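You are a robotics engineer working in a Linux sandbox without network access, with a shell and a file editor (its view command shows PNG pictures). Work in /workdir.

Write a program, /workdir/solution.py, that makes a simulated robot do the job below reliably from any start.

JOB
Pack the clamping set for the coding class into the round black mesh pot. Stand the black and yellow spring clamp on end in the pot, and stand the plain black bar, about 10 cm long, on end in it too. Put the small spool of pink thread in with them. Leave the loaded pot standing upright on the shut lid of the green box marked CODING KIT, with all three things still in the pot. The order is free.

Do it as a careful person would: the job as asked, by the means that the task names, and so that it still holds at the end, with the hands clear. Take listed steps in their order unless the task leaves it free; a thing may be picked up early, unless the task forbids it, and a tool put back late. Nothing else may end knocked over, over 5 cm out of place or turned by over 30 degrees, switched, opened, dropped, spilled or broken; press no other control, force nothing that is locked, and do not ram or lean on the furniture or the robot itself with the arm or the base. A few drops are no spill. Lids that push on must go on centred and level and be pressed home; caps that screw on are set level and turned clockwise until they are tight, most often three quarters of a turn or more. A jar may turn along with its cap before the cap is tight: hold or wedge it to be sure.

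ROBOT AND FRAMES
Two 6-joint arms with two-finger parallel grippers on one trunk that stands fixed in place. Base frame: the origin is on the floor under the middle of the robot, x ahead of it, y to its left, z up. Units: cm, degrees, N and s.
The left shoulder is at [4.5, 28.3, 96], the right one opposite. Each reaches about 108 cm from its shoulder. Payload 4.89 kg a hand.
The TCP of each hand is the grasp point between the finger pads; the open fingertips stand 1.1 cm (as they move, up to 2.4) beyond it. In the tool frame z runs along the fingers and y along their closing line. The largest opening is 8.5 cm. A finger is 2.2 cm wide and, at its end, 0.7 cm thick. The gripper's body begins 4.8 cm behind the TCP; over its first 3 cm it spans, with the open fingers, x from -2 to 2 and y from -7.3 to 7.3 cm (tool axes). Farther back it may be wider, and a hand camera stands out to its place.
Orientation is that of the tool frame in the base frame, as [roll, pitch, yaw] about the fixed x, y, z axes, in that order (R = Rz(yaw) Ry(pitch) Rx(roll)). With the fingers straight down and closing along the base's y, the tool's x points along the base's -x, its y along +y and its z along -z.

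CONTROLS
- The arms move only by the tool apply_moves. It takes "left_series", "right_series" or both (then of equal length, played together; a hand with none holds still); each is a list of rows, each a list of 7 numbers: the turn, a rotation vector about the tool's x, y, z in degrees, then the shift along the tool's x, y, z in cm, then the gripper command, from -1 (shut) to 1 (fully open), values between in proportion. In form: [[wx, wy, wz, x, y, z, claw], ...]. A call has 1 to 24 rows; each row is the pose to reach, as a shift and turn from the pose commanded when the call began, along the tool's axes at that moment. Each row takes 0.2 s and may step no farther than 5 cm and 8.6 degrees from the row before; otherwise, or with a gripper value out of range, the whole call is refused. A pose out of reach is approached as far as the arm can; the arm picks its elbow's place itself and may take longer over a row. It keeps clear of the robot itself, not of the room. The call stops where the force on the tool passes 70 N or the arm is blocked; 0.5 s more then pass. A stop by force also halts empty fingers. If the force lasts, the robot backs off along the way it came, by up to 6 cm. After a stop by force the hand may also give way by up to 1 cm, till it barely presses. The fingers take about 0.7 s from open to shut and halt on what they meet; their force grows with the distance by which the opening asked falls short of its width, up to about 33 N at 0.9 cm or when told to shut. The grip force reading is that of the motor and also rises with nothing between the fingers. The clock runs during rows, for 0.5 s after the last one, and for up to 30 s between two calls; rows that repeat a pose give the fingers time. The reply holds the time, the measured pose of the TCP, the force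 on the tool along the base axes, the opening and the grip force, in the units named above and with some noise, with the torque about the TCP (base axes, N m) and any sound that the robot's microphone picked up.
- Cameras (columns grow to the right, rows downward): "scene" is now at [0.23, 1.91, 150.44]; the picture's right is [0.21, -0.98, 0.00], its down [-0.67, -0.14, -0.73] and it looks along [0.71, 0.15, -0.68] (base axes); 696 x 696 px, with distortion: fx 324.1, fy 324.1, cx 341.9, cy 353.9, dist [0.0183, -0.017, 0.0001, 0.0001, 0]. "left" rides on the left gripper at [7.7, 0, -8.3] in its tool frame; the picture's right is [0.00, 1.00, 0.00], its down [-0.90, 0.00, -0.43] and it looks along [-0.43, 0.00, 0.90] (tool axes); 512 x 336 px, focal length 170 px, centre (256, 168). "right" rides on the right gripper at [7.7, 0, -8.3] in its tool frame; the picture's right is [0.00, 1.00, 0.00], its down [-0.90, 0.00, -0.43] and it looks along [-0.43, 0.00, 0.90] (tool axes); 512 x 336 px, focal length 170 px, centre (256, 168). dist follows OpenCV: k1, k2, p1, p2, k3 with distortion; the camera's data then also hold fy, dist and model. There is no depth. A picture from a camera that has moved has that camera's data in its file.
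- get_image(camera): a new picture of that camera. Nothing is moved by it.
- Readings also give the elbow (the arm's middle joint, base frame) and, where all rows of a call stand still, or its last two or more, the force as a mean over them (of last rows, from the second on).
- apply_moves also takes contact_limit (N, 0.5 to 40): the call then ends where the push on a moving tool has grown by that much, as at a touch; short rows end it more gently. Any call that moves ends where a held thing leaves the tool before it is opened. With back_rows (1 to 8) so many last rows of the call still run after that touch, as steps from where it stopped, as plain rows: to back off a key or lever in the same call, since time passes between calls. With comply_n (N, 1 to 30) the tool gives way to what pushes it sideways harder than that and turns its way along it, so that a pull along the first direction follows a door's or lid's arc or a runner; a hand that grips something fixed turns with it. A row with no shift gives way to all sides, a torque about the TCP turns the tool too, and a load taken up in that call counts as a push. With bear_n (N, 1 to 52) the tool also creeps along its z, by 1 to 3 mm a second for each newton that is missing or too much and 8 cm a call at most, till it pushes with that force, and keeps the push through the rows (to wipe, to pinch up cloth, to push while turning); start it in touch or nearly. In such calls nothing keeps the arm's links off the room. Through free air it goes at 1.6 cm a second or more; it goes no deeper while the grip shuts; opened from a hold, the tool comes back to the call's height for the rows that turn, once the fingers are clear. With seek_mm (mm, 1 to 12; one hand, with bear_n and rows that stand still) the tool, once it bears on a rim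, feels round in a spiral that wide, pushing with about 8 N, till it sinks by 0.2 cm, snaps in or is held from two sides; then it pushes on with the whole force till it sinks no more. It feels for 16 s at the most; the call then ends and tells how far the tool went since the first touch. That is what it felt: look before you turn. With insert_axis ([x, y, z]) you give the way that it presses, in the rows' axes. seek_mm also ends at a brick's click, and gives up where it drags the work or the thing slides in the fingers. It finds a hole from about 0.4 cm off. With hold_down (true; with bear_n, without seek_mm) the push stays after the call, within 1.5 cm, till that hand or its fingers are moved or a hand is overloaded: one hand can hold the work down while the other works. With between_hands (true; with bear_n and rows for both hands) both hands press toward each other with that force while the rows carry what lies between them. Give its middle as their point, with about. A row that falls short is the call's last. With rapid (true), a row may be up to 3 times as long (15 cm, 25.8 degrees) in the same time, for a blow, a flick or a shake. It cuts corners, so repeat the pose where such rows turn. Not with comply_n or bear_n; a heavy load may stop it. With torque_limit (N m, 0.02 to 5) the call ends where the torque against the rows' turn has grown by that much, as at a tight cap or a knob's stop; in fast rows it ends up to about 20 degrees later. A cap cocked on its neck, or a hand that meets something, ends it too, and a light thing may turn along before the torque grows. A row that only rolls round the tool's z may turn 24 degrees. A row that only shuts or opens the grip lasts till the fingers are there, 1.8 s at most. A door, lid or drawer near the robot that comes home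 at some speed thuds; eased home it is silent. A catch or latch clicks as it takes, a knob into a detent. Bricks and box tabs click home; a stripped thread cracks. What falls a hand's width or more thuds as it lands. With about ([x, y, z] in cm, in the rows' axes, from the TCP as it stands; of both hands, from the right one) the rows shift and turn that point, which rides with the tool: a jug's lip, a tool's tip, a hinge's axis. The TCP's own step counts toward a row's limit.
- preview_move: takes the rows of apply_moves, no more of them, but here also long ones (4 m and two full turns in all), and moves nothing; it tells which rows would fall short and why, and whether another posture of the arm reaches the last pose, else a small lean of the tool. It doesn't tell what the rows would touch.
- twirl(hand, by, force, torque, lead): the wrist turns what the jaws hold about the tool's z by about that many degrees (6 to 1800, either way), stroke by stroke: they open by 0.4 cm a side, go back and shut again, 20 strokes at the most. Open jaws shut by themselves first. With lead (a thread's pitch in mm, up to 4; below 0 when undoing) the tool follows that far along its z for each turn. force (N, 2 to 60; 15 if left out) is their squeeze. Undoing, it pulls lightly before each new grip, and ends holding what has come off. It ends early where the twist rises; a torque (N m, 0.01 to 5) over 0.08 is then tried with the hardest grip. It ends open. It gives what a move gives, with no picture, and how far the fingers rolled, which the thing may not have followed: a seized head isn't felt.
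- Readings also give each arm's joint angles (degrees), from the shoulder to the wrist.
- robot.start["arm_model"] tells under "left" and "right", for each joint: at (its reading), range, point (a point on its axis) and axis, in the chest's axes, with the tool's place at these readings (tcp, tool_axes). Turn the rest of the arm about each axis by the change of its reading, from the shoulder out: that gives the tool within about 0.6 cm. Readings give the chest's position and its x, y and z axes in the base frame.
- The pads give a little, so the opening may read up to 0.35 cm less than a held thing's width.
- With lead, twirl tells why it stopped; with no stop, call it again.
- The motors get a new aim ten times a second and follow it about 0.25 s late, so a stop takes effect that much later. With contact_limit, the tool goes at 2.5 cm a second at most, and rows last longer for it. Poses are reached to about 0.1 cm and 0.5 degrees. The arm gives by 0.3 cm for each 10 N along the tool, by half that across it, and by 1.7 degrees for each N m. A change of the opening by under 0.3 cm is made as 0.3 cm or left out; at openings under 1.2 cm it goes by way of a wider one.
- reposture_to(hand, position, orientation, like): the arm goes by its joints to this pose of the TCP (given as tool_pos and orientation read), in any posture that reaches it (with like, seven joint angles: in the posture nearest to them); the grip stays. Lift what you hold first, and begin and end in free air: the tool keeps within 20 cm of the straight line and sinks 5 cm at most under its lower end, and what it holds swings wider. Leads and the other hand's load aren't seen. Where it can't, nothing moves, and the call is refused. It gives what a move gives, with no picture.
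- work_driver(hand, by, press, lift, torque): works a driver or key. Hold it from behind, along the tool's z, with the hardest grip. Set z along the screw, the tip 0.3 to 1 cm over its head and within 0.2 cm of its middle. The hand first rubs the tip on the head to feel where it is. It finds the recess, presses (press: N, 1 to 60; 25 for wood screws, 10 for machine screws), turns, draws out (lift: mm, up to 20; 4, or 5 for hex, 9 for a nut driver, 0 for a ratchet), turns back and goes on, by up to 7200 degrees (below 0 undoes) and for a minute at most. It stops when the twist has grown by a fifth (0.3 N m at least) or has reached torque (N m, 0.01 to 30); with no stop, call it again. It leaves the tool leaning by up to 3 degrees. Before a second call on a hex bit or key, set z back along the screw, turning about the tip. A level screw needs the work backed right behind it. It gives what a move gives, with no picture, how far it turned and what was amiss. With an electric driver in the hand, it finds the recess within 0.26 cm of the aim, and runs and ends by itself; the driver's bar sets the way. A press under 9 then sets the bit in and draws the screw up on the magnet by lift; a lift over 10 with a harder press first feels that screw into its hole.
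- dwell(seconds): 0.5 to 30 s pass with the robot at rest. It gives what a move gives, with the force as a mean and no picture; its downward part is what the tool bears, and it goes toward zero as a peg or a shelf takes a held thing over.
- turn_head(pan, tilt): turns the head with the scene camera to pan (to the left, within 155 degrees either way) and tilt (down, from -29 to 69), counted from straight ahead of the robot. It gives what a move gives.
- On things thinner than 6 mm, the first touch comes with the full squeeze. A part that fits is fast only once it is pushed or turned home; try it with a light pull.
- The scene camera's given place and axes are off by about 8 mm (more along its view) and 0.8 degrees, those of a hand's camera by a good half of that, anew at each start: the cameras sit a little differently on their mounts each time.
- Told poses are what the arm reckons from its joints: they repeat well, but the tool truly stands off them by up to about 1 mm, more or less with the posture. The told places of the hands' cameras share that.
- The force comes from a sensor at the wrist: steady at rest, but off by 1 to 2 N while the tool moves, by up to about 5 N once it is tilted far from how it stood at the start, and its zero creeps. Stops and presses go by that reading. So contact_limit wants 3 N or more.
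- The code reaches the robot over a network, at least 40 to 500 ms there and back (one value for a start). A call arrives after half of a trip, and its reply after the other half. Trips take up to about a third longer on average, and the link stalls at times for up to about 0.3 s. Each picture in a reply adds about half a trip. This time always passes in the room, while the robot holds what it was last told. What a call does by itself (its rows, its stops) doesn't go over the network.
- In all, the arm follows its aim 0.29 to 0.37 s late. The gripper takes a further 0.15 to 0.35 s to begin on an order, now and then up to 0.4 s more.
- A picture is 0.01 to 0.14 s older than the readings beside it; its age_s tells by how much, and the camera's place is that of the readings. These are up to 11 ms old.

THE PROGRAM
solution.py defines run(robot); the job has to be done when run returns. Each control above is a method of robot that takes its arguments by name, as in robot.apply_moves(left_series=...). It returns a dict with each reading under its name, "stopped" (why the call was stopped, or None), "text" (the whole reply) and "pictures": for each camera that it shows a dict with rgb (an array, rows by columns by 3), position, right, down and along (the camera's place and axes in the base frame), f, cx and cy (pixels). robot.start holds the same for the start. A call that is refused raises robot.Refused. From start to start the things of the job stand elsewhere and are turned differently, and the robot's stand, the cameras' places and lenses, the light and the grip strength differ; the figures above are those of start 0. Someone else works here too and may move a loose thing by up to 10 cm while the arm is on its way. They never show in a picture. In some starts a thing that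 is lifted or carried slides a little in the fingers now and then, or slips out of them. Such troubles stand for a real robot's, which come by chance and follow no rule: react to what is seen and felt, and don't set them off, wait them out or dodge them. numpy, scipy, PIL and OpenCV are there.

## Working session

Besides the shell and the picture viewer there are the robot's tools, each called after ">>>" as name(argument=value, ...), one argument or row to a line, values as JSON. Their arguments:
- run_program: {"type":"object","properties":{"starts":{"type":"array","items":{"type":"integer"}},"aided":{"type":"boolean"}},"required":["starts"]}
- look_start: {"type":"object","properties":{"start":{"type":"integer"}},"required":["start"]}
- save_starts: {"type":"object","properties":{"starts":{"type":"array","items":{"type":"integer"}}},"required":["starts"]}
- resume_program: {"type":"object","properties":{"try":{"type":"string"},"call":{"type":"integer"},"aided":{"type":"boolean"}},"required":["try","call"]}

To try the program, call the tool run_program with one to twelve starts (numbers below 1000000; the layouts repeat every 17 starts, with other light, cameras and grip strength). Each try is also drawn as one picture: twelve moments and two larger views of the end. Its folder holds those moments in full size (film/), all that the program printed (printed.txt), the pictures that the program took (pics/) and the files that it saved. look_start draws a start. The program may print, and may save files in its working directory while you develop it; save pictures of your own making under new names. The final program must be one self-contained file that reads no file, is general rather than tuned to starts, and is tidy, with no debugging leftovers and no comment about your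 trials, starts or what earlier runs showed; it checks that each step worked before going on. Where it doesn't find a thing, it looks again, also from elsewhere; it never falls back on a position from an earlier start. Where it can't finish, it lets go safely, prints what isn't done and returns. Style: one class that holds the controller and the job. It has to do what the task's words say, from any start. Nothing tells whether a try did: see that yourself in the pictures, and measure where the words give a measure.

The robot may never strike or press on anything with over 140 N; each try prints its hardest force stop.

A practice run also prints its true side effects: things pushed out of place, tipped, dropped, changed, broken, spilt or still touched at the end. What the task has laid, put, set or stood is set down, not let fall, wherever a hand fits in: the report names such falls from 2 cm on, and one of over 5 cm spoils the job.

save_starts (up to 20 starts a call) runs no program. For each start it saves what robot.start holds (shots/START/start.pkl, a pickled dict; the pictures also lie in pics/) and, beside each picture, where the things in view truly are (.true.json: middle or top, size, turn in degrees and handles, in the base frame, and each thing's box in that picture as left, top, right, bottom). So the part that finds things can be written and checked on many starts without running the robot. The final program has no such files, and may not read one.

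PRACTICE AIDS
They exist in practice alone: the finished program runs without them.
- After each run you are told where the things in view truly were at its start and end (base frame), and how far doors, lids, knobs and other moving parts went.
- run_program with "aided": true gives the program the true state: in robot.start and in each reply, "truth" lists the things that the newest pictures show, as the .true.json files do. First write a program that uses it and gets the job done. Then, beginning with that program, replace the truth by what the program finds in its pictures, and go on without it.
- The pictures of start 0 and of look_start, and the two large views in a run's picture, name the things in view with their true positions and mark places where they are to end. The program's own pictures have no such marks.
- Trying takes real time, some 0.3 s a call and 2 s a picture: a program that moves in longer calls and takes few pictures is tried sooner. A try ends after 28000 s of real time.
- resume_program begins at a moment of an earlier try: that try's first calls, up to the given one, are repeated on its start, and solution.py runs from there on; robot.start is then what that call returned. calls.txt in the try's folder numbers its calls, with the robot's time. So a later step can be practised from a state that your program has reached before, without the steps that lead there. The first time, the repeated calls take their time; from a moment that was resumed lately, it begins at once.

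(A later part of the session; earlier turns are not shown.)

```bash
cd /workdir && cat src/d_vision.py src/e_find.py
```

```text
    # ------------------------------------------------------------------ pictures

    def picture(self):
        return self.robot.get_image(camera=self.hand)['pictures'][self.hand]

    def look(self):
        return self.prepare(self.picture())

    def prepare(self, picture):
        """A picture of the hand at work, with the camera's place corrected and the tones sorted out."""
        axes = np.array([picture['right'], picture['down'], picture['along']])
        view = {'axes': axes, 'position': picture['position'] + self.mount_error[self.hand] @ axes,
                'f': picture['f'], 'centre': np.array([picture['cx'], picture['cy']]) - 0.5, 'rgb': picture['rgb']}
        rgb = cv2.GaussianBlur(picture['rgb'].astype(np.float32), (0, 0), 0.6) * self.white_gain[self.hand]
        red, green, blue = cv2.split(rgb)
        grey = (red + green + blue) / 3
        view['light'] = np.minimum(grey / np.float32(np.percentile(grey[:200], 85) + 1), 1.5)
        view['dark'] = 1 - np.minimum(view['light'], 1)
        view['black'] = -0.5 * np.log(view['light'] + 0.06)
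        view['colour'] = np.ptp(rgb, axis=2) / (grey + 20)
        view['green'] = green - np.maximum(1.08 * red, 0.95 * blue)
        view['yellow'] = np.clip((np.minimum(green, 3 * red - 2.2 * green) - blue) / (red + 20) * 4 - 0.7, 0, 1)
        view['pink'] = np.clip(np.minimum(red - green, 4 * (blue - green) + 0.15 * red) / (red + 10) * 3.5 - 0.25, 0, 1)
        return view

    @staticmethod
    def project(view, points):
        local = (points - view['position']) @ view['axes'].T
        return (view['centre'] + view['f'] * local[..., :2] / np.maximum(local[..., 2:], 0.1)).astype(np.float32)

    @staticmethod
    def sample(image, pixels):
        return cv2.remap(image, pixels.astype(np.float32), None, cv2.INTER_LINEAR, borderMode=cv2.BORDER_REPLICATE)

    @staticmethod
    def in_sight(pixels):
        """Whether these pixels lie in the picture and clear of the open gripper."""
        aside = np.abs(pixels[..., 0] - 255.5)
        lowest = np.interp(aside, [0, 40, 50, 90, 130, 256], [280, 280, 190, 190, 240, 265])
        return (aside < 255) & (pixels[..., 1] > 0) & (pixels[..., 1] < lowest)

    def outline(self, view, corners, spacing=3.):
        """Points in space along the outline of a convex part, and their outward normals in the picture."""
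        pixels = self.project(view, corners)
        hull = cv2.convexHull(pixels, returnPoints=False)[:, 0]
        sides = np.roll(pixels[hull], -1, 0) - pixels[hull]
        lengths = np.linalg.norm(sides, axis=1) + 1e-6
        count = int(np.clip(lengths.sum() / spacing, 6, 70))
        along = np.interp((np.arange(count) + 0.5) / count * lengths.sum(),
                          np.r_[0, np.cumsum(lengths)], np.arange(len(hull) + 1))
        side, share = along.astype(int), (along % 1)[:, None]
        points = corners[hull[side]] * (1 - share) + corners[np.roll(hull, -1)[side]] * share
        return points, sides[side][:, ::-1] * [1, -1] / lengths[side, None]

    def contrast(self, view, tone, points, normals, reach):
        """By how much the tone is stronger just inside the outline than just outside it."""
        pixels = self.project(view, points)
        return self.sample(view[tone], pixels - reach * normals) - self.sample(view[tone], pixels + reach * normals)

    def fit(self, view, name, pose, pivot, spread):
        """Move a thing's pose till its outlines lie on the picture's edges.

        The pose may shift and turn in the axes of pivot; spread tells how far that is to be expected
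        (three shifts, three turns). Returns the pose, each part's share of outline that was found,
        and a merit by which to compare fits.
        """
        spread = np.array(spread, float)
        random = np.random.default_rng(0)
        held = np.linalg.inv(pivot) @ pose
        best, scatter = np.zeros(6), np.eye(6)

        def pivots(draws):
            moves = np.tile(np.eye(4), (len(draws), 1, 1))
            moves[:, :3, :3] = Rotation.from_rotvec(draws[:, 3:] * spread[3:], degrees=True).as_matrix()
            moves[:, :3, 3] = draws[:, :3] * spread[:3]
            return pivot @ moves

        def scores(draws, reach):
            now, tried = pivots(best[None])[0], pivots(draws)
            for tone, corners in OUTLINES[name]:
                points, normals = self.outline(view, placed(now @ held, corners))
                points = placed(np.linalg.inv(now), points) @ tried[:, :3, :3].transpose(0, 2, 1)
                yield self.contrast(view, tone, points + tried[:, None, :3, 3], normals, reach)

        for reach, count in ((4, 3000), (3, 1000), (2, 600), (2, 600), (1.5, 600), (1.5, 600), (1.2, 600), (1.2, 600)):
            draws = best + random.standard_normal((count, 6)) @ scatter
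            draws[0] = best
            merit = np.hstack(list(scores(draws, reach))).mean(1) - 0.002 * (draws ** 2).sum(1)
            elite = draws[np.argsort(-merit)[:25]]
            best = elite[0]
            scatter = 1.3 * np.linalg.cholesky((elite - best).T @ (elite - best) / 25 + 1e-5 * np.eye(6)).T
        parts = list(scores(best[None], 2))
        found = [float((part > 0.15).mean()) for part in parts]
        return pivots(best[None])[0] @ held, found, np.mean([part.mean() for part in parts]) - 0.002 * best @ best

    def best_fit(self, view, name, guesses, lead=0.):
        """The pose from the best of the fits to (pose, pivot, spread), or None if it finds too little.

        The first of the guesses stands unless another one beats it by lead.
        """
        fits = [self.fit(view, name, *guess) for guess in guesses]
        pose, found, merit = max(fits, key=lambda fit: fit[2] + lead * (fit is fits[0]))
        return pose if merit > 0.14 and np.all(np.greater_equal(found, LEAST_FOUND[name])) else None

    def calibrate(self, pictures, pose):
        """Take the camera's colour cast from the bench, and its true place from the open fingertips.

        The last of the pictures was taken with the tool at pose.
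        """
        colours = []
        for picture in pictures:
            pixels = self.project(self.prepare(picture), lattice(range(54, 70), range(-26, 50), [BENCH]))
            colours.extend(self.sample(picture['rgb'], pixels[self.in_sight(pixels)][None])[0].astype(np.float32))
        grey = np.mean(colours, axis=1)
        bench = np.median(np.array(colours)[(grey > np.percentile(grey, 30)) & (grey < np.percentile(grey, 80))], axis=0)
        self.white_gain[self.hand] = bench.mean() / bench
        view = self.prepare(dict(pictures[-1], rgb=np.max([picture['rgb'] for picture in pictures], axis=0)))
        seen, found, _ = self.fit(view, 'pads', pose, pose, (0.5, 0.5, 0.5, 0, 0, 0))
        if np.mean(found) < 0.25:
            raise Setback('the fingertips are not to be seen')
        self.mount_error[self.hand] += view['axes'] @ (pose[:3, 3] - seen[:3, 3])

    # ------------------------------------------------------------------ the bench as a whole

    def plan_view(self, views, tone, height, rank=0.5):
        """The tone on a level plane, in half cells of the map; rank picks among what the views show there."""
        points = map_points(0.5) + height * UP
        layers = []
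        for view in views:
            pixels = self.project(view, points)
            layers.append(np.where(self.in_sight(pixels), self.sample(view[tone], pixels), np.inf))
        count = np.isfinite(layers).sum(0)
        chosen = np.take_along_axis(np.sort(layers, axis=0), np.rint((count - 1) * rank).astype(int)[None], 0)[0]
        return np.where(count > 0, chosen, 0).astype(np.float32)

    def search(self, name, views):
        """The likeliest pose of a thing on the bench."""
        planes = {}

        def tone(kind, height, points, yaw=0):
            if (kind, height) not in planes:
                plane = self.plan_view(views, kind, height, 0.5 if kind == 'dark' else 0.7)
                planes[kind, height] = np.pad(plane, 24, mode='edge')
            plane = planes[kind, height]
            cells = np.rint(placed(frame(z=yaw), points)[:, :2] * 2).astype(int) + 24
            return sum(plane[i:i + plane.shape[0] - 48, j:j + plane.shape[1] - 48] for i, j in cells) / len(cells)

        def black(height, inside, outside, yaw=0):
            """How much darker all parts inside are than the parts outside, bar the darkest of those."""
            body = np.max([tone('light', height, part, yaw) for part in inside], axis=0)
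            around = np.sort([tone('light', height, part, yaw) for part in outside], axis=0)[:2].mean(0)
            return (around - body) / (around + 0.1) * np.clip(2.5 - 5 * body, 0, 1)

        def spool(_):
            around = ring(4.5, 0, count=16)
            return tone('pink', 1, ring(0.5, 0, count=4)) - 3 * tone('pink', 1, around) - 6 * tone('yellow', 1, around)

        def pot(_):
            return black(0.6, [ring(1.5, 0, count=8), *np.split(ring(3.2, 0, count=16), 4)], np.split(ring(5.2, 0), 4))

        def bar(yaw):
            inside = [lattice(xs, [0], [0]) for xs in ((-4, -3), (-1.5, 0, 1.5), (3, 4))]
            sides = [lattice(xs, [y], [0]) for xs in ((-4, -2.5, -1), (1, 2.5, 4)) for y in (-2, 2)]
            return black(1.2, inside, sides + [lattice([x], (-0.5, 0.5), [0]) for x in (-6.2, 6.2)], yaw)

        def clamp(yaw):
            tips = [tone('yellow', 1.8, lattice(xs, [y], [0]), yaw) for xs, y in
                    (((-7, -6.2), 0), ((4.3, 5.4, 6.5), 4.05), ((4.3, 5.4, 6.5), -4.05))]
            arms = lattice((-3.5, -1.5, 0.5, 2), (-2.1, 2.1), [0])
            gap = lattice((4.5, 6, 7.5), (-1, 1), [0])
            shade = np.clip(6 * (tone('dark', 1.8, arms, yaw) - tone('dark', 1.8, gap, yaw)), 0, 1)
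            return (np.min(tips, axis=0) - 2 * tone('yellow', 1.8, np.vstack([arms, gap]), yaw)) * shade

        score, yaws = {'spool': (spool, [0]), 'pot': (pot, [0]),
                       'bar': (bar, range(0, 180, 6)), 'clamp': (clamp, range(0, 360, 5))}[name]
        points = map_points(0.5)
        beyond = np.maximum(np.abs(points[..., :2] - WORK_MIDDLE) - WORK_SPAN, 0)
        prior = np.exp(-np.sum(beyond ** 2, axis=2) / 300)
        if name in self.things:
            prior *= 0.6 + 0.4 * np.exp(-(map_distance([middle(name, self.things[name])], 0.5) / 20) ** 2)
        for place in self.doubted[name]:
            prior[map_distance([place], 0.5) < 3] *= 0.6
        for other in set(self.things) - {name, self.load, *self.packed}:
            prior[map_distance(placed(self.things[other], BODIES[other]), 0.5) < 2] *= 0.5
        scores = np.array([score(yaw) for yaw in yaws]) * prior
        turn, i, j = np.unravel_index(np.argmax(scores), scores.shape)
        return standing(points[i, j]) if len(yaws) == 1 else lying(name, points[i, j], yaws[turn])

    def stereo_heights(self, views):
        """Heights over the bench, from a row of views that the camera took going sideways."""
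        matcher = cv2.StereoSGBM_create(0, 96, 5, P1=200, P2=800, disp12MaxDiff=1, preFilterCap=31, uniquenessRatio=12,
                                        speckleWindowSize=60, speckleRange=1, mode=cv2.STEREO_SGBM_MODE_HH)
        votes = np.zeros((*MAP_SHAPE, 50), int)
        for first, second in zip(views[1:], views):
            base = second['position'] - first['position']
            axes = Rotation.align_vectors([[1, 0, 0], [0, 0, 1]], [base, first['axes'][2]], [np.inf, 1])[0].as_matrix()
            lens = np.array([[first['f'], 0, first['centre'][0]], [0, first['f'], first['centre'][1]], [0, 0, 1]])
            pair = []
            for view in (first, second):
                image = (255 * (cv2.GaussianBlur(view['rgb'], (0, 0), 0.7) / 255) ** 0.6).astype(np.uint8)
                image = cv2.warpPerspective(image, lens @ axes @ view['axes'].T @ np.linalg.inv(lens), image.shape[1::-1])
                pair.append(cv2.copyMakeBorder(image, 0, 0, 96, 0, cv2.BORDER_REPLICATE))
            disparity = matcher.compute(*pair)[:, 96:] / 16
            rows, columns = np.nonzero(disparity > 12)
            shift = disparity[rows, columns]
            valid = self.in_sight(np.c_[columns, rows]) & self.in_sight(np.c_[columns - shift, rows])
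            rays = np.c_[columns, rows, np.ones_like(rows)] @ np.linalg.inv(lens).T @ axes
            points = first['position'] + rays * (first['f'] * np.linalg.norm(base) / shift)[:, None]
            cells = np.rint(points - [*MAP_CORNER, BENCH]).astype(int)
            shade = np.where(cells[:, 2] < 12, 0.75, 0.3)    # the bare bench gives false matches
            valid &= (first['dark'][rows, columns] > shade) | (first['colour'][rows, columns] > 0.13)
            hit = np.zeros(votes.shape, bool)
            hit[tuple(cells[valid & ((cells >= 0) & (cells < votes.shape)).all(1)].T)] = True
            votes += ndimage.maximum_filter(hit, (1, 1, 3))
        heights = ((votes >= 2) * (np.arange(50) - 0.5)).max(2)
        return ndimage.grey_opening(ndimage.grey_closing(heights, (2, 2)), (2, 2))

    def find_lid(self, views, heights):
        """The middle of the widest level, green top that stands on the bench."""
        heights = ndimage.grey_closing(heights, (5, 5))
        widest = np.zeros(MAP_SHAPE, bool)
        for level in range(int(FLAT), 45):
            top = ndimage.binary_opening(np.abs(heights - level) < 1.7, np.ones((12, 12)))
            if top.sum() > widest.sum() and np.mean(self.plan_view(views, 'green', level)[::2, ::2][top] > 0) > 0.4:
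                widest = top
        if not widest.any():
            raise Setback('the kit box is not to be seen')
        return map_points(1)[widest].mean(0) + np.median(heights[widest]) * UP

    def sweep(self):
        """Views from a row of places high over the bench; after a setback, from another row."""
        reach, height = ((49, 131), (54, 127), (45, 128))[self.setbacks % 3]
        views = []
        for y in range(62, -19, -10):
            pose = tool([reach, y * SIDE[self.hand], height], 0, 18)
            if self.joints(self.hand, pose) is not None:
                self.travel(pose)
                views.append(self.look())
        return views

    def survey(self):
        """Calibrate both hands' cameras, map the bench and find everything on it."""
        low = []
        for hand, ys in (('right', (10, -5, -20, -35)), ('left', (0, 15, 30, 45))):
            self.use(hand)
            self.jaws(OPEN)
            pictures = []
            for y in ys:
                self.travel(tool([43 + 3 * (self.setbacks % 3), y, 112]))
                pictures.append(self.picture())
            self.calibrate(pictures, self.measured(hand))
            low += [self.prepare(picture) for picture in pictures]
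        high = self.sweep()
        heights = self.stereo_heights(high)
        self.lid = self.find_lid(high, heights)
        for name in ('pot', 'clamp', 'spool', 'bar'):
            self.things[name] = self.search(name, low + high)
            near = map_distance(placed(self.things[name], BODIES[name])) < 3.7
            heights[near & (heights < (POT_HEIGHT + 4 if name == 'pot' else FLAT + 3))] = 0
        solid = (heights[..., None] >= np.arange(70)) & (heights[..., None] > FLAT)
        self.room = ndimage.distance_transform_edt(~solid) - 0.5
        plain = (self.plan_view(high, 'light', 0) > 0.4) & (self.plan_view(high, 'colour', 0) < 0.1)
        self.bare = ndimage.distance_transform_edt(ndimage.binary_closing(plain))[::2, ::2] / 2

    # ------------------------------------------------------------------ keeping track of the things

    def with_contents(self, name):
        return [name, *self.packed] if name == 'pot' else [name]

    def note(self, name, pose):
        """Take note of a thing's new pose. What is in the pot goes along with it."""
        change = pose @ np.linalg.inv(self.things[name])
        for part in self.with_contents(name):
            self.things[part] = change @ self.things[part]

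    def seek(self, name):
        """Look over the whole bench for a thing that is not where it was."""
        pose = self.search(name, self.sweep())
        if name == 'pot':
            pose[:3, :3] = self.things[name][:3, :3]
        self.note(name, pose)
        self.lost.remove(name)

    @staticmethod
    def resting(name, pose, doubt):
        """The guess for a fit to a thing that rests within doubt of pose."""
        return pose, frame(middle(name, pose)), (doubt, doubt, 0, 0, 0, 0 if upright(pose) else 6 * doubt)

    def refine(self, view, name, doubt):
        """The pose of a thing that rests about where it is thought to, or None if the view denies that."""
        poses = [self.things[name]]
        if name == 'spool':
            place = middle(name, poses[0])
            poses += [standing(place)] + [lying(name, place, yaw) for yaw in range(0, 360, 30)]
        return self.best_fit(view, name, [self.resting(name, pose, doubt) for pose in poses], 0.05)

    def confirm(self, view, name, doubt):
        """Measure a thing where it is thought to be. It is a setback if it lies much farther off than doubt."""
        before, pose = self.things[name], self.refine(view, name, doubt)
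        if pose is None:
            self.doubted[name].append(middle(name, before))
            self.lost.append(name)
            raise Setback(f'the {name} is not where it was')
        self.note(name, pose)
        if max(np.divide(apart(before, pose), (1, 8))) > 3 * doubt:
            raise Setback(f'the {name} is off its place')
```

```bash
cd /workdir && cat src/f_plan.py src/g_job.py src/z_tail.py
```

```text
    # ------------------------------------------------------------------ planning

    def slots(self, heading, side):
        """Where each thing is to stand if the clamp is brought along heading.

        The spool and the bar share the far half of the pot; the clamp leans in over them from the near wall.
        """
        foot = self.things['pot'][:3, 3]
        return {'spool': frame(foot, z=heading - 44 * side) @ frame([2.15, 0, POT_FLOOR]),
                'bar': frame(foot, z=heading + 37 * side) @ frame([2.4, 0, POT_FLOOR]),
                'clamp': frame(foot, z=heading) @ frame([-1.8, 0, POT_FLOOR], y=7),
                'pot': frame(foot, z=heading)}

    def likenesses(self, name):
        """The poses that all fit a thing as it rests. The pot is taken square to the clamp in it."""
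        pose = self.things[name]
        if name == 'clamp':
            return [pose]
        if not upright(pose):
            return [pose, pose @ frame([0, 0, LENGTH[name]], x=180)]
        headings = range(-180, 180, 20)
        if name == 'pot' and 'clamp' in self.packed:
            headings = bearing(self.things['clamp'][:3, 0]) + lattice((0, 180), range(-30, 31, 10)).sum(1)
        return [frame(pose[:3, 3], z=heading) for heading in headings]

    def room_to_take(self, hand, name, grasp, obstacles):
        poses = grasp, grasp @ frame([0, 0, -APPROACH[name]]), shifted(grasp, 6 * UP), shifted(grasp, LIFT * UP)
        return min(AMPLE, *[self.clearance(hand, pose, obstacles, SPREAD[name]) for pose in poses])

    def ways_to_take(self, name, grips):
        """For each hand and grip the roomiest way to take a thing: (room, hand, grip, the thing's pose)."""
        ways = []
        for hand in SIDE:
            obstacles = self.obstacles(hand, name)
            for rank, grip in enumerate(grips):
                rooms = [(self.room_to_take(hand, name, pose @ grip, obstacles), pose) for pose in self.likenesses(name)]
                room, pose = max(rooms, key=lambda way: way[0] + 0.2 * way[1][0, 0])
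                handiness = 0.003 * SIDE[hand] * pose[1, 3] - 0.4 * rank / len(grips)
                ways.append((room + handiness, hand, grip, pose))
        return sorted(ways, key=lambda way: -way[0])

    def room_to_place(self, hand, name, goal, obstacles):
        if name == 'pot':
            return self.room_to_take(hand, name, goal, obstacles)
        poses = shifted(goal, (2 if name == 'spool' else 0) * UP), shifted(goal, (POT_HEIGHT + 2) * UP)
        return min(AMPLE, *[self.clearance(hand, pose, obstacles, WIDTH[name] + 1) for pose in poses])

    def plan(self, name):
        """How to pack a thing so that the rest of the job stays easy: (hand, grip, its pose now, its slot).

        Of the ways to arrange the pot that keep clear of what is in it, the roomiest for the arms is taken.
        Returns None if there is too little room.
        """
        ways = {'pot': [(AMPLE, hand, GRIPS['pot'][0], None) for hand in SIDE]}
        for other in ORDER:
            if other == self.load:
                ways[other] = [(AMPLE, self.hand, np.linalg.inv(self.hold), None)]
            elif other not in self.packed:
                ways[other] = self.ways_to_take(other, GRIPS[other])
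        obstacles = {hand: self.obstacles(hand, *LENGTH) for hand in SIDE}
        layouts = []
        for heading, side in itertools.product(range(-100, 101, 10), (1, -1)):
            slots = self.slots(heading, side)
            gaps = [gap(placed(slots[new], BODIES[new]), placed(self.things[old], BODIES[old]))
                    for old in self.packed for new in set(ORDER) - set(self.packed)]
            layouts.append((5 * sum(max(0.2 - width, 0) for width in gaps) + abs(heading) / 200, slots))
        best = (-np.inf, None)
        for cost, slots in sorted(layouts, key=lambda layout: layout[0]):
            if 1.3 * AMPLE - cost <= best[0]:
                break
            choice = dict.fromkeys(ways, (0, None))
            for other, options in ways.items():
                for room, hand, grip, pose in options:
                    if room > choice[other][0]:
                        room = min(room, self.room_to_place(hand, other, slots[other] @ grip, obstacles[hand]))
                        if room > choice[other][0]:
                            choice[other] = room, (hand, grip, pose, slots[other])
            rooms = [room for room, _ in choice.values() if room > 0]
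            merit = 0.3 * sum(rooms) / len(choice) + min(rooms, default=0) - cost
            if merit > best[0] and choice[name][0] > (0 if self.load else TIGHT):
                best = (merit, choice[name][1])
        return best[1]

    def open_place(self):
        """A pose on the bare bench in which the load can be left, and then be taken again with ease."""
        name, here = self.load, self.aim[self.hand][:3, 3]
        obstacles = {hand: self.obstacles(hand) for hand in SIDE}
        others = obstacles[self.hand]

        def margin(pose):
            body = placed(pose, BODIES[name])
            bare = ndimage.map_coordinates(self.bare, (body[:, :2] - MAP_CORNER).T, order=1)
            return min(5, gap(body, others), *(bare - body[:, 3])) - 0.03 * np.linalg.norm(middle(name, pose) - here)

        def ease(pose):
            now = self.room_to_take(self.hand, name, pose @ np.linalg.inv(self.hold), others)
            later = max(self.room_to_take(hand, name, pose @ GRIPS[name][0], obstacles[hand]) for hand in SIDE)
            return min(now, later, margin(pose)) + 0.1 * margin(pose)

        poses = [standing(place, yaw) if name in ('spool', 'pot') else lying(name, place, yaw)
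                 for place in lattice(range(46, 78, 4), range(-35, 61, 5)) for yaw in range(-180, 180, 30)]
        best = max(sorted(poses, key=margin)[-200:], key=ease)
        if ease(best) < 0:
            raise Setback(f'there is no place to leave the {name}')
        return best

    def freest(self, poses):
        """The first of poses that leaves the hand at work ample room, or else the roomiest."""
        obstacles, load = self.obstacles(self.hand), self.carried()
        return max(poses, key=lambda pose: min(AMPLE, self.clearance(self.hand, pose, obstacles, OPEN, load, True)))

    # ------------------------------------------------------------------ handling

    def rise(self, height):
        """Take the hand at work straight up till it is that high over the bench."""
        short = BENCH + height - self.aim[self.hand][2, 3]
        if short > 0.5:
            self.move(shifted(self.aim[self.hand], short * UP), step=1.5)

    def take(self, name, hand, grip, pose):
        """Close the hand on a thing, measuring it on the way in, and lift it."""
        self.things[name] = pose
        self.use(hand)
        self.jaws(OPEN)
        near = grip @ frame([0, 0, -APPROACH[name]])
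        self.travel(self.freest([shifted(pose @ near @ frame([0, 0, -back]), (up + self.setbacks % 3) * UP)
                                 for back, up in ((5, 5), (2, 8), (0, 12))]))
        self.confirm(self.look(), name, 0.8)
        self.opening[hand] = SPREAD[name]
        self.move(self.things[name] @ near)
        self.confirm(self.look(), name, 0.3)
        self.move(self.things[name] @ near)
        if self.feel(self.things[name] @ grip, force=5) > 0.5 or not self.clasps(name, self.jaws(0)):
            self.jaws(SPREAD[name])
            self.move(self.things[name] @ near, step=1)
            raise Setback(f'the jaws did not close on the {name}')
        self.load, self.hold = name, np.linalg.inv(self.aim[hand]) @ self.things[name]
        self.inspected = False
        self.move(shifted(self.aim[hand], LIFT * UP), step=1.5)
        self.check_hold(self.look())

    @staticmethod
    def clasps(name, opening):
        return abs(opening - WIDTH[name]) < 0.5

    def check_hold(self, view):
        """See how the load sits in the fingers. A clamp always settles a little; any thing may have swung."""
        name, pose = self.load, self.aim[self.hand] @ self.hold
        if name == 'pot':
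            return
        pads = frame(placed(self.aim[self.hand], [0, 0, FINGERTIP - 0.7]) - pose[:3, 3]) @ pose
        spread = (0.1, 0.15, 0.3, 2, 5, 2) if name == 'clamp' else (0.03, 0.05, 0.3, 0.3, 5, 0.3)
        guesses = [(pose, pads, spread if name == 'clamp' else np.zeros(6))]
        for swing in range(-72, 73, 12):
            turn = frame([0, 0, FINGERTIP - 0.7], y=swing) @ frame([0, 0, 0.7 - FINGERTIP])
            guesses.append((self.aim[self.hand] @ turn @ self.hold, pads, spread))
        seen = self.best_fit(view, name, guesses, 0.15)
        if seen is not None:
            self.hold = np.linalg.inv(self.aim[self.hand]) @ seen

    def release(self):
        """Open the jaws just enough, and draw the fingers back."""
        name, self.load = self.load, None
        self.note(name, self.aim[self.hand] @ self.hold)
        self.inspected = False
        self.jaws(WIDTH[name] + SLACK[name])
        back, up = RETREAT[name]
        self.move(shifted(self.aim[self.hand] @ frame([0, 0, -back]), up * UP), step=1)

    def set_down(self, pose, doubt):
        """Lower the load from above till it rests, within doubt of pose, and let go of it."""
        goal = pose @ np.linalg.inv(self.hold)
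        self.move(shifted(goal, doubt * UP), step=1)
        if self.feel(shifted(goal, -doubt * UP), step=0.2) < 0.1:
            raise Setback(f'there is nothing under the {self.load}')
        if not self.clasps(self.load, self.state[self.hand + '_opening']):
            raise Setback(f'the {self.load} has slipped out')
        self.release()

    def carry_level(self, goals, height):
        """Take the load, kept level, at that height over the bench to above the freest of these poses."""
        grip = np.linalg.inv(self.hold)
        self.rise(height + grip[2, 3])
        start, obstacles, load = self.aim[self.hand], self.obstacles(self.hand), self.carried()

        def way(goal):
            return self.straight(start, shifted(goal @ grip, (BENCH + height - goal[2, 3]) * UP), 2)

        def room(goal):
            return min(AMPLE, self.clearance(self.hand, goal @ grip, obstacles),
                       *[self.clearance(self.hand, pose, obstacles, OPEN, load) for pose in way(goal)])

        goal = max(goals, key=room)
        if room(goal) < 0 or not self.play(way(goal)):
            raise Setback(f'there is no way for the {self.load}')
        return goal

    def put_aside(self):
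        """Leave the load in an open place on the bench."""
        name, pose = self.load, self.open_place()
        if name == 'pot':
            self.carry_level([pose], LIFT)
        else:
            self.travel(shifted(pose, (FLAT + 3) * UP) @ np.linalg.inv(self.hold))
            self.check_hold(self.look())
        self.set_down(pose, 1.5)
        self.note(name, pose)

    def make_room(self, name):
        """Move a thing that is awkward to get at, or else its nearest neighbour, to an open place."""
        def distance(other):
            return np.linalg.norm(middle(other, self.things[other]) - middle(name, self.things[name]))

        for other in sorted(set(LENGTH) - set(self.packed), key=distance):
            grips = GRIPS if upright(self.things[other]) else OTHER_GRIPS
            room, *way = self.ways_to_take(other, grips[other])[0]
            if room > -0.3:
                self.take(other, *way)
                self.put_aside()
                return
        raise Setback(f'there is no room to take the {name}')

    # ------------------------------------------------------------------ the job

    def inspect_pot(self):
        """Look down into the pot, and see that it stands where it should with all that was put in."""
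        pot = self.things['pot'][:3, 3]
        aside = 0 if self.load is None else -9 if self.hold[1, 3] > 0 else 9
        self.travel(self.freest([frame(pot, z=heading) @ tool([ahead, aside, height], 0, 10)
                                 for height in (24, 28, 33) for heading in (0, -30, 30) for ahead in (3, 0)]))
        view = self.look()
        self.confirm(view, 'pot', 0.8)
        if self.load:
            self.check_hold(view)
        elif 'spool' in self.packed:
            self.find_spool_in_pot(view)
        if 'clamp' in self.packed:
            pose = self.things['clamp']
            pose = self.best_fit(view, 'handles', [(pose, frame(middle('clamp', pose)), (0.8, 0.8, 0.2, 5, 5, 10))])
        self.inspected = True

    def find_spool_in_pot(self, view):
        foot, before = self.things['pot'][:3, 3], middle('spool', self.things['spool'])
        poses = [standing(place) for place in (before, foot, *(foot + ring(1.7, 0, count=8)))]
        poses += [lying('spool', foot + side * toward(yaw + 90), yaw) for yaw in range(0, 180, 30) for side in (-1, 1)]
        pose = self.best_fit(view, 'spool', [self.resting('spool', shifted(pose, POT_FLOOR * UP), 0.6) for pose in poses])
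        if pose is not None:
            self.things['spool'] = pose

    def lower_spool(self, slot):
        """Lower the spool toward its slot as far as the fingers reach into the pot."""
        goal = slot @ np.linalg.inv(self.hold)
        goal = shifted(goal, (BENCH + POT_HEIGHT - REACH_IN - placed(goal, [0, 0, FINGERTIP])[2]) * UP)
        if self.feel(shifted(goal, 1.2 * UP)) + self.feel(goal, step=0.2, force=3) > 1.8:
            raise Setback('the spool does not go into the pot')

    def lower_to_floor(self, slot):
        """Lower the load till it stands on the floor of the pot, in its slot or as near to that as it will go."""
        away = -np.sign(slot[:3, 1] @ (middle('spool', self.things['spool']) - slot[:3, 3]))
        height = LENGTH['spool'] + 1.2
        for ahead, aside in NUDGES[self.load]:
            goal = slot @ frame([ahead, aside * away, 0]) @ np.linalg.inv(self.hold)
            if (self.feel(shifted(goal, height * UP)) < 0.6 and self.feel(shifted(goal, 1.2 * UP)) < 0.3
                    and self.feel(shifted(goal, -1.2 * UP), step=0.2) < 2.2):
                return
            self.move(shifted(self.aim[self.hand], 1.5 * UP), step=1)
            height = self.aim[self.hand][2, 3] - goal[2, 3]
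        raise Setback(f'the {self.load} does not get to the floor of the pot')

    def insert(self, name, slot):
        """Stand the load in the pot, measuring both just above the rim and again before letting go."""
        slot = np.linalg.inv(self.things['pot']) @ slot
        above = shifted(slot, -0.25 * slot[:3, 3] * [1, 1, 0] + (POT_HEIGHT + 1.5) * UP)
        self.travel(self.things['pot'] @ above @ np.linalg.inv(self.hold))
        view = self.look()
        self.check_hold(view)
        if self.in_sight(self.project(view, self.things['pot'][:3, 3] + ring(POT_RADIUS, 0))).all():
            self.confirm(view, 'pot', 0.4)
        self.move(self.things['pot'] @ above @ np.linalg.inv(self.hold), step=1)
        if self.feel(shifted(self.aim[self.hand], -3 * UP)) > 0.5:
            raise Setback(f'the {name} has caught on the rim')
        (self.lower_spool if name == 'spool' else self.lower_to_floor)(self.things['pot'] @ slot)
        view = self.look()
        self.confirm(view, 'pot', 0.5)
        if name == 'clamp':
            self.check_hold(view)
        if np.linalg.norm((self.aim[self.hand] @ self.hold - self.things['pot'])[:2, 3]) > POT_BORE:
            raise Setback(f'the {name} has missed the pot')
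        self.packed.append(name)
        self.release()

    def pack(self, name):
        """Take the next step toward having a thing in the pot."""
        toppled = name == 'spool' and not self.load and not upright(self.things[name])
        way = None if toppled else self.plan(name)
        if self.load and way:
            self.insert(name, way[3])
        elif self.load:
            self.put_aside()
            raise Setback(f'there was no room over the pot with the {name} held like that')
        elif way:
            self.take(name, *way[:3])
        else:
            self.make_room(name if toppled or self.ways_to_take(name, GRIPS[name])[0][0] <= TIGHT else 'pot')

    def shelve(self):
        """Stand the loaded pot on the lid."""
        if self.load is None:
            room, *way = self.ways_to_take('pot', GRIPS['pot'])[0]
            if room < 0:
                raise Setback('there is no room to take the pot')
            self.take('pot', *way)
        goals = [frame(self.lid, z=-SIDE[self.hand] * turn) for turn in (0, 15, 30, 45, -15)]
        goal = self.carry_level(goals, self.lid[2] - BENCH + 5)
        self.picture()
        self.set_down(goal, 3)
        self.picture()
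        self.move(shifted(self.aim[self.hand], [-3, 0, 10]))
        self.picture()

    def shelved(self):
        return 'pot' in self.things and self.load is None and self.things['pot'][2, 3] > BENCH + FLAT

    def advance(self):
        """Take the next step of the job."""
        left = [name for name in ORDER if name not in self.packed]
        if self.room is None:
            self.survey()
        elif self.lost:
            self.seek(self.lost[0])
        elif self.load not in (None, left[0] if left else 'pot'):
            self.put_aside()
        elif not self.inspected and self.load != 'pot':
            self.inspect_pot()
        elif left:
            self.pack(left[0])
        else:
            self.shelve()

    def recover(self):
        """After a setback, see whether the load is still held, and get clear of the bench."""
        self.state = self.robot.dwell(seconds=1)
        if self.load and not self.clasps(self.load, self.state[self.hand + '_opening']):
            name, self.load = self.load, None
            self.note(name, shifted(self.things[name], (self.aim[self.hand] @ self.hold - self.things[name])[:3, 3] * [1, 1, 0]))
            self.lost.append(name)
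        self.inspected = False
        self.rise(27 if self.load else 20)
        if self.load is None:
            self.jaws(OPEN)

    def run(self):
        troubled = False
        while not self.shelved() and self.setbacks <= PATIENCE:
            try:
                if troubled:
                    self.recover()
                    troubled = False
                self.advance()
            except Setback as setback:
                print(f'Setback: {setback}.')
                self.setbacks += 1
                troubled = True
        if not self.shelved():
            print('Not done')
        for hand in SIDE:
            self.use(hand)


def run(robot):
    PotPacker(robot).run()
```

```bash
cd /workdir && cat dbg.py tr.sh ds.py vf.py t_s.py; ls runs | tail -30
```

```text
import pickle, sys, time, traceback, builtins
NAMES = {'spool': 'thread spool', 'pot': 'pen pot', 'bar': 'black spacer bar', 'clamp': 'spring clamp'}
CHEAT = False
def truepose(n, t):
    if n == 'pot' or n == 'spool' and t['tilt'] < 45: return frame([*t['centre'][:2], t['foot_top_z'][0]])
    if n == 'bar': return lying(n, t['centre'], t['yaw'] + 90)
    if n == 'spool': return None
    return lying(n, placed(frame(t['centre'], z=t['yaw']), [0, -2.2, 0]), t['yaw'] + 180)
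class Dbg(PotPacker):
    log, truth, trace, nfit = [], {}, [], 0
    def say(s, *a):
        s.trace.append(f"{s.state['time']:6.1f} " + ' '.join(str(np.round(x, 2).tolist()) if isinstance(x, (np.ndarray, float, list, np.floating)) else str(x) for x in a))
    def picture(s):
        r = s.robot.get_image(camera=s.hand); T = {t['name']: t for t in r.get('truth', [])}; s.truth.update(T)
        tag = '/'.join(f.name for f in traceback.extract_stack()[:-1] if f.name not in ('look', 'run', 'advance', '<module>') and hasattr(PotPacker, f.name))
        s.log.append(dict(tag=tag, hand=s.hand, pic=r['pictures'][s.hand], truth=T, aim=s.aim[s.hand], load=s.load, hold=s.hold, things=dict(s.things), packed=list(s.packed), mount=s.mount_error[s.hand].copy(), gain=s.white_gain[s.hand], fits=[], time=s.state['time'], opening=s.state[s.hand + '_opening']))
        if 'survey' not in tag and 'sweep' not in tag:
            s.say('PIC', len(s.log) - 1, tag, *[f"{n}:{T[N]['centre']} t{T[N]['tilt']} z{T[N]['foot_top_z'][0]}" for n, N in NAMES.items() if N in T and (n == s.load or n in s.packed or n == 'pot')])
        return r['pictures'][s.hand]
    def fit(s, view, name, pose, pivot, spread):
        out = super().fit(view, name, pose, pivot, spread); s.tried = getattr(s, 'tried', []) + [(name, pose, pivot, spread, *out)]
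        return out
    def best_fit(s, view, name, guesses, *a):
        s.tried = []; res = super().best_fit(view, name, guesses, *a)
        k = int(np.argmax([f[6] + (a[0] if a and i == 0 else 0) for i, f in enumerate(s.tried)])); f = s.tried[k]; s.log[-1]['fits'].append(f); out = f[4]; err = ''
        name = name.replace('handles', 'clamp')
        if NAMES[name] in s.log[-1]['truth']:
            c = s.truth[NAMES[name]]['centre']
            err = min([placed(out, [0, y, LENGTH[name] / 2]) - c for y in ((2.2, -2.2) if name == 'clamp' else (0,))], key=np.linalg.norm)
        s.say('  fit', name, f'{k}/{len(s.tried)}', 'found', f[5], 'm', float(f[6]), 'moved', np.array(apart(f[1], out)), 'err', err, 'NONE' if res is None else '')
        return res
    def refine(s, view, name, *a):
        pose = s.things[name]; out = super().refine(view, name, *a)
        if CHEAT and NAMES[name] in s.log[-1]['truth']:
            tp = truepose(name, s.truth[NAMES[name]])
            if tp is not None and np.linalg.norm(middle(name, tp) - middle(name, pose)) < 2.5 and (out is None or np.linalg.norm(middle(name, tp) - middle(name, out)) > 0.6):
                s.say('  CHEAT', name); builtins.print('CHEAT', name, len(s.log) - 1)
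                if name in ('spool', 'pot'): return shifted(pose, (tp - pose)[:3, 3]) if upright(pose) else tp
                return tp if tp[:3, 2] @ pose[:3, 2] > 0 else tp @ frame([0, 0, LENGTH[name]], x=180)
        return out
    def play(s, poses, **o):
        ok = super().play(poses, **o); h = s.hand
        snd = [l[:80] for l in s.state['text'].split('\n') if 'sound' in l or 'heard' in l]
        why = s.state['stopped'] or ''
        if not ok or snd: s.say('  STOP', h, 'touch' if 'as much as was asked' in why else why[:110], 'short', (s.aim[h] - poses[-1])[:3, 3], 'F', s.state[h + '_contact_force'], 'op', s.state[h + '_opening'], 'z', s.aim[h][2, 3], *snd)
        return ok
    def jaws(s, w):
        r = super().jaws(w)
        if w < 1: s.say('  grip', r, s.state[s.hand + '_grasp_force'])
        return r
    def plan(s, name):
        t = time.process_time(); w = super().plan(name)
        s.say('plan', name, *([w[0], 'tilt', float(np.degrees(np.arccos(-w[1][2, 2]))), 'slot', bearing(w[3][:3, 0])] if w else [None]), 'cpu', time.process_time() - t)
        return w
    def search(s, name, views):
        p = super().search(name, views); s.say('search', name, middle(name, p), 'true', s.truth.get(NAMES[name], {}).get('centre'), s.truth.get(NAMES[name], {}).get('tilt')); return p
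    def survey(s):
        super().survey(); s.say('survey lid', s.lid, 'true', s.truth.get('kit box', {}).get('centre'), 'mount', s.mount_error['left'], s.mount_error['right'])
def run(robot):
    global print
    j = Dbg(robot)
    def print(*a): j.say('PRINT', *a); builtins.print(*a)
    try: j.run()
    finally:
        pickle.dump(dict(log=j.log, room=None if j.room is None else j.room.astype(np.float16), bare=j.bare, lid=j.lid), open('log.pkl', 'wb')); open('trace.txt', 'w').write('\n'.join(j.trace) + '\n')
#!/bin/bash
# tr.sh RUN FROM N : compact trace from the first line matching FROM
sed -n "/$2/,\$p" runs/$1/trace.txt | sed 's/, /,/g; s/ t0 z81.[59]//g; s/ cpu.*//; s/pack\///; s/found //' | cut -c1-190 | head -$3
from t_vis import *
from vf import view_of, draw
J=PotPacker(Fake)
def entries(runs, want):
    for d in runs:
        L=pickle.load(open(f'runs/{d}/log.pkl','rb'))['log']; hold0=None; last=None
        for i,e in enumerate(L):
            if e['load']!=last or e['tag'].endswith('take') and e['load']: hold0=e['hold']
            last=e['load']; e['hold0']=hold0; e['id']=f'{d.split("_")[0]}_{d.split("start")[1]}:{i}'
            if want(e): e['view']=view_of(J,e); yield e
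R1=[f'011_start{s}' for s in (0,3,4,5,6,7)]+[f'008_start{s}' for s in (0,1,2)]
def score(v,parts,pose,reach=1.2):
    return [J.contrast(v,t,P[None],N,reach).mean() for t,c in parts for P,N in [J.outline(v,placed(pose,c),2.)]]
# vf.py RUN cols scale idx[:fit]...   overlays of the logged fits; half<0 = whole picture
from t_vis import *
def view_of(j,e):
    j.hand=e['hand']; j.mount_error[j.hand]=e['mount']; j.white_gain[j.hand]=e['gain']; return j.prepare(e['pic'])
def draw(j,v,fits,sc,half=None,tone=None):
    im=(255*(v['rgb'][:,:,::-1]/255.)**.7).astype(np.uint8) if tone is None else cv2.cvtColor((np.clip(v[tone],0,1)*255).astype(np.uint8),8)
    im=cv2.resize(im,None,fx=sc,fy=sc,interpolation=cv2.INTER_CUBIC); allp=[]
    for name,pose in fits:
        for tone,c in OUTLINES[name]:
            P,N=j.outline(v,placed(pose,c)); p=j.project(v,P); allp.append(p)
            for q in p: cv2.circle(im,tuple(int(a) for a in (q+.5)*sc),1,(0,0,255) if tone!='pink' else (0,255,0),-1)
    if half is None: return im
    m=(np.vstack(allp).min(0)+np.vstack(allp).max(0))/2
    return cv2.getRectSubPix(im,(int(2*half*sc),int(2*half*sc)),tuple(float(a) for a in m*sc))
if __name__=='__main__':
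    cols=int(sys.argv[1]); j=PotPacker(Fake); out=[]
    for a in sys.argv[2:]:
        if 'start' in a: L=pickle.load(open(f'runs/{a}/log.pkl','rb'))['log']; continue
        if a[0]=='x': sc,*half=map(float,a[1:].split(',')); half=half[0] if half else None; continue
        i,*k=map(int,a.split(':')); e=L[i]; F=[(f[0],f[4]) for f in (e['fits'] if not k else [e['fits'][k[0]]])]
        im=draw(j,view_of(j,e),F,sc,half); cv2.putText(im,a,(5,18),0,.6,(0,0,255),2); out.append(im)
    sheet(out,cols,'v/a.png')
from t_vis import *
for d in sorted(glob.glob(f'runs/{sys.argv[1]}_*')):
    L=pickle.load(open(f'{d}/log.pkl','rb'))['log']
    for i,e in enumerate(L[:-1]):
        if e['load']=='spool' and 'spool' in L[i+1]['packed']:
            T=toolpose(e['pic']); h=bearing(-T[:3,0]); R=frame(z=-h); o=''
            for f in (L[i-1],e,L[i+1]):
                s,p=f['truth'][NAMES['spool']],f['truth']['pen pot']; o+=f" {np.round(placed(R,np.subtract(s['centre'],p['centre']))[:2],1).tolist()} t{s['tilt']} z{s['foot_top_z'][0]}"
            print(d[5:],o,'tool tilt',round(np.degrees(np.arccos(-T[2,2]))),'believed',np.round(placed(R,(e['aim']@e['hold']-e['things']['pot'])[:3,3]),1).tolist())
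006_start15
006_start3
006_start4
006_start6
006_start9
007_start18
007_start19
007_start21
007_start23
007_start24
007_start26
007_start29
007_start32
008_start0
008_start1
008_start2
009_start0
010_start0
011_start0
011_start3
011_start4
011_start5
011_start6
011_start7
012_start3
012_start4
012_start5
012_start6
012_start7
012_start9
```

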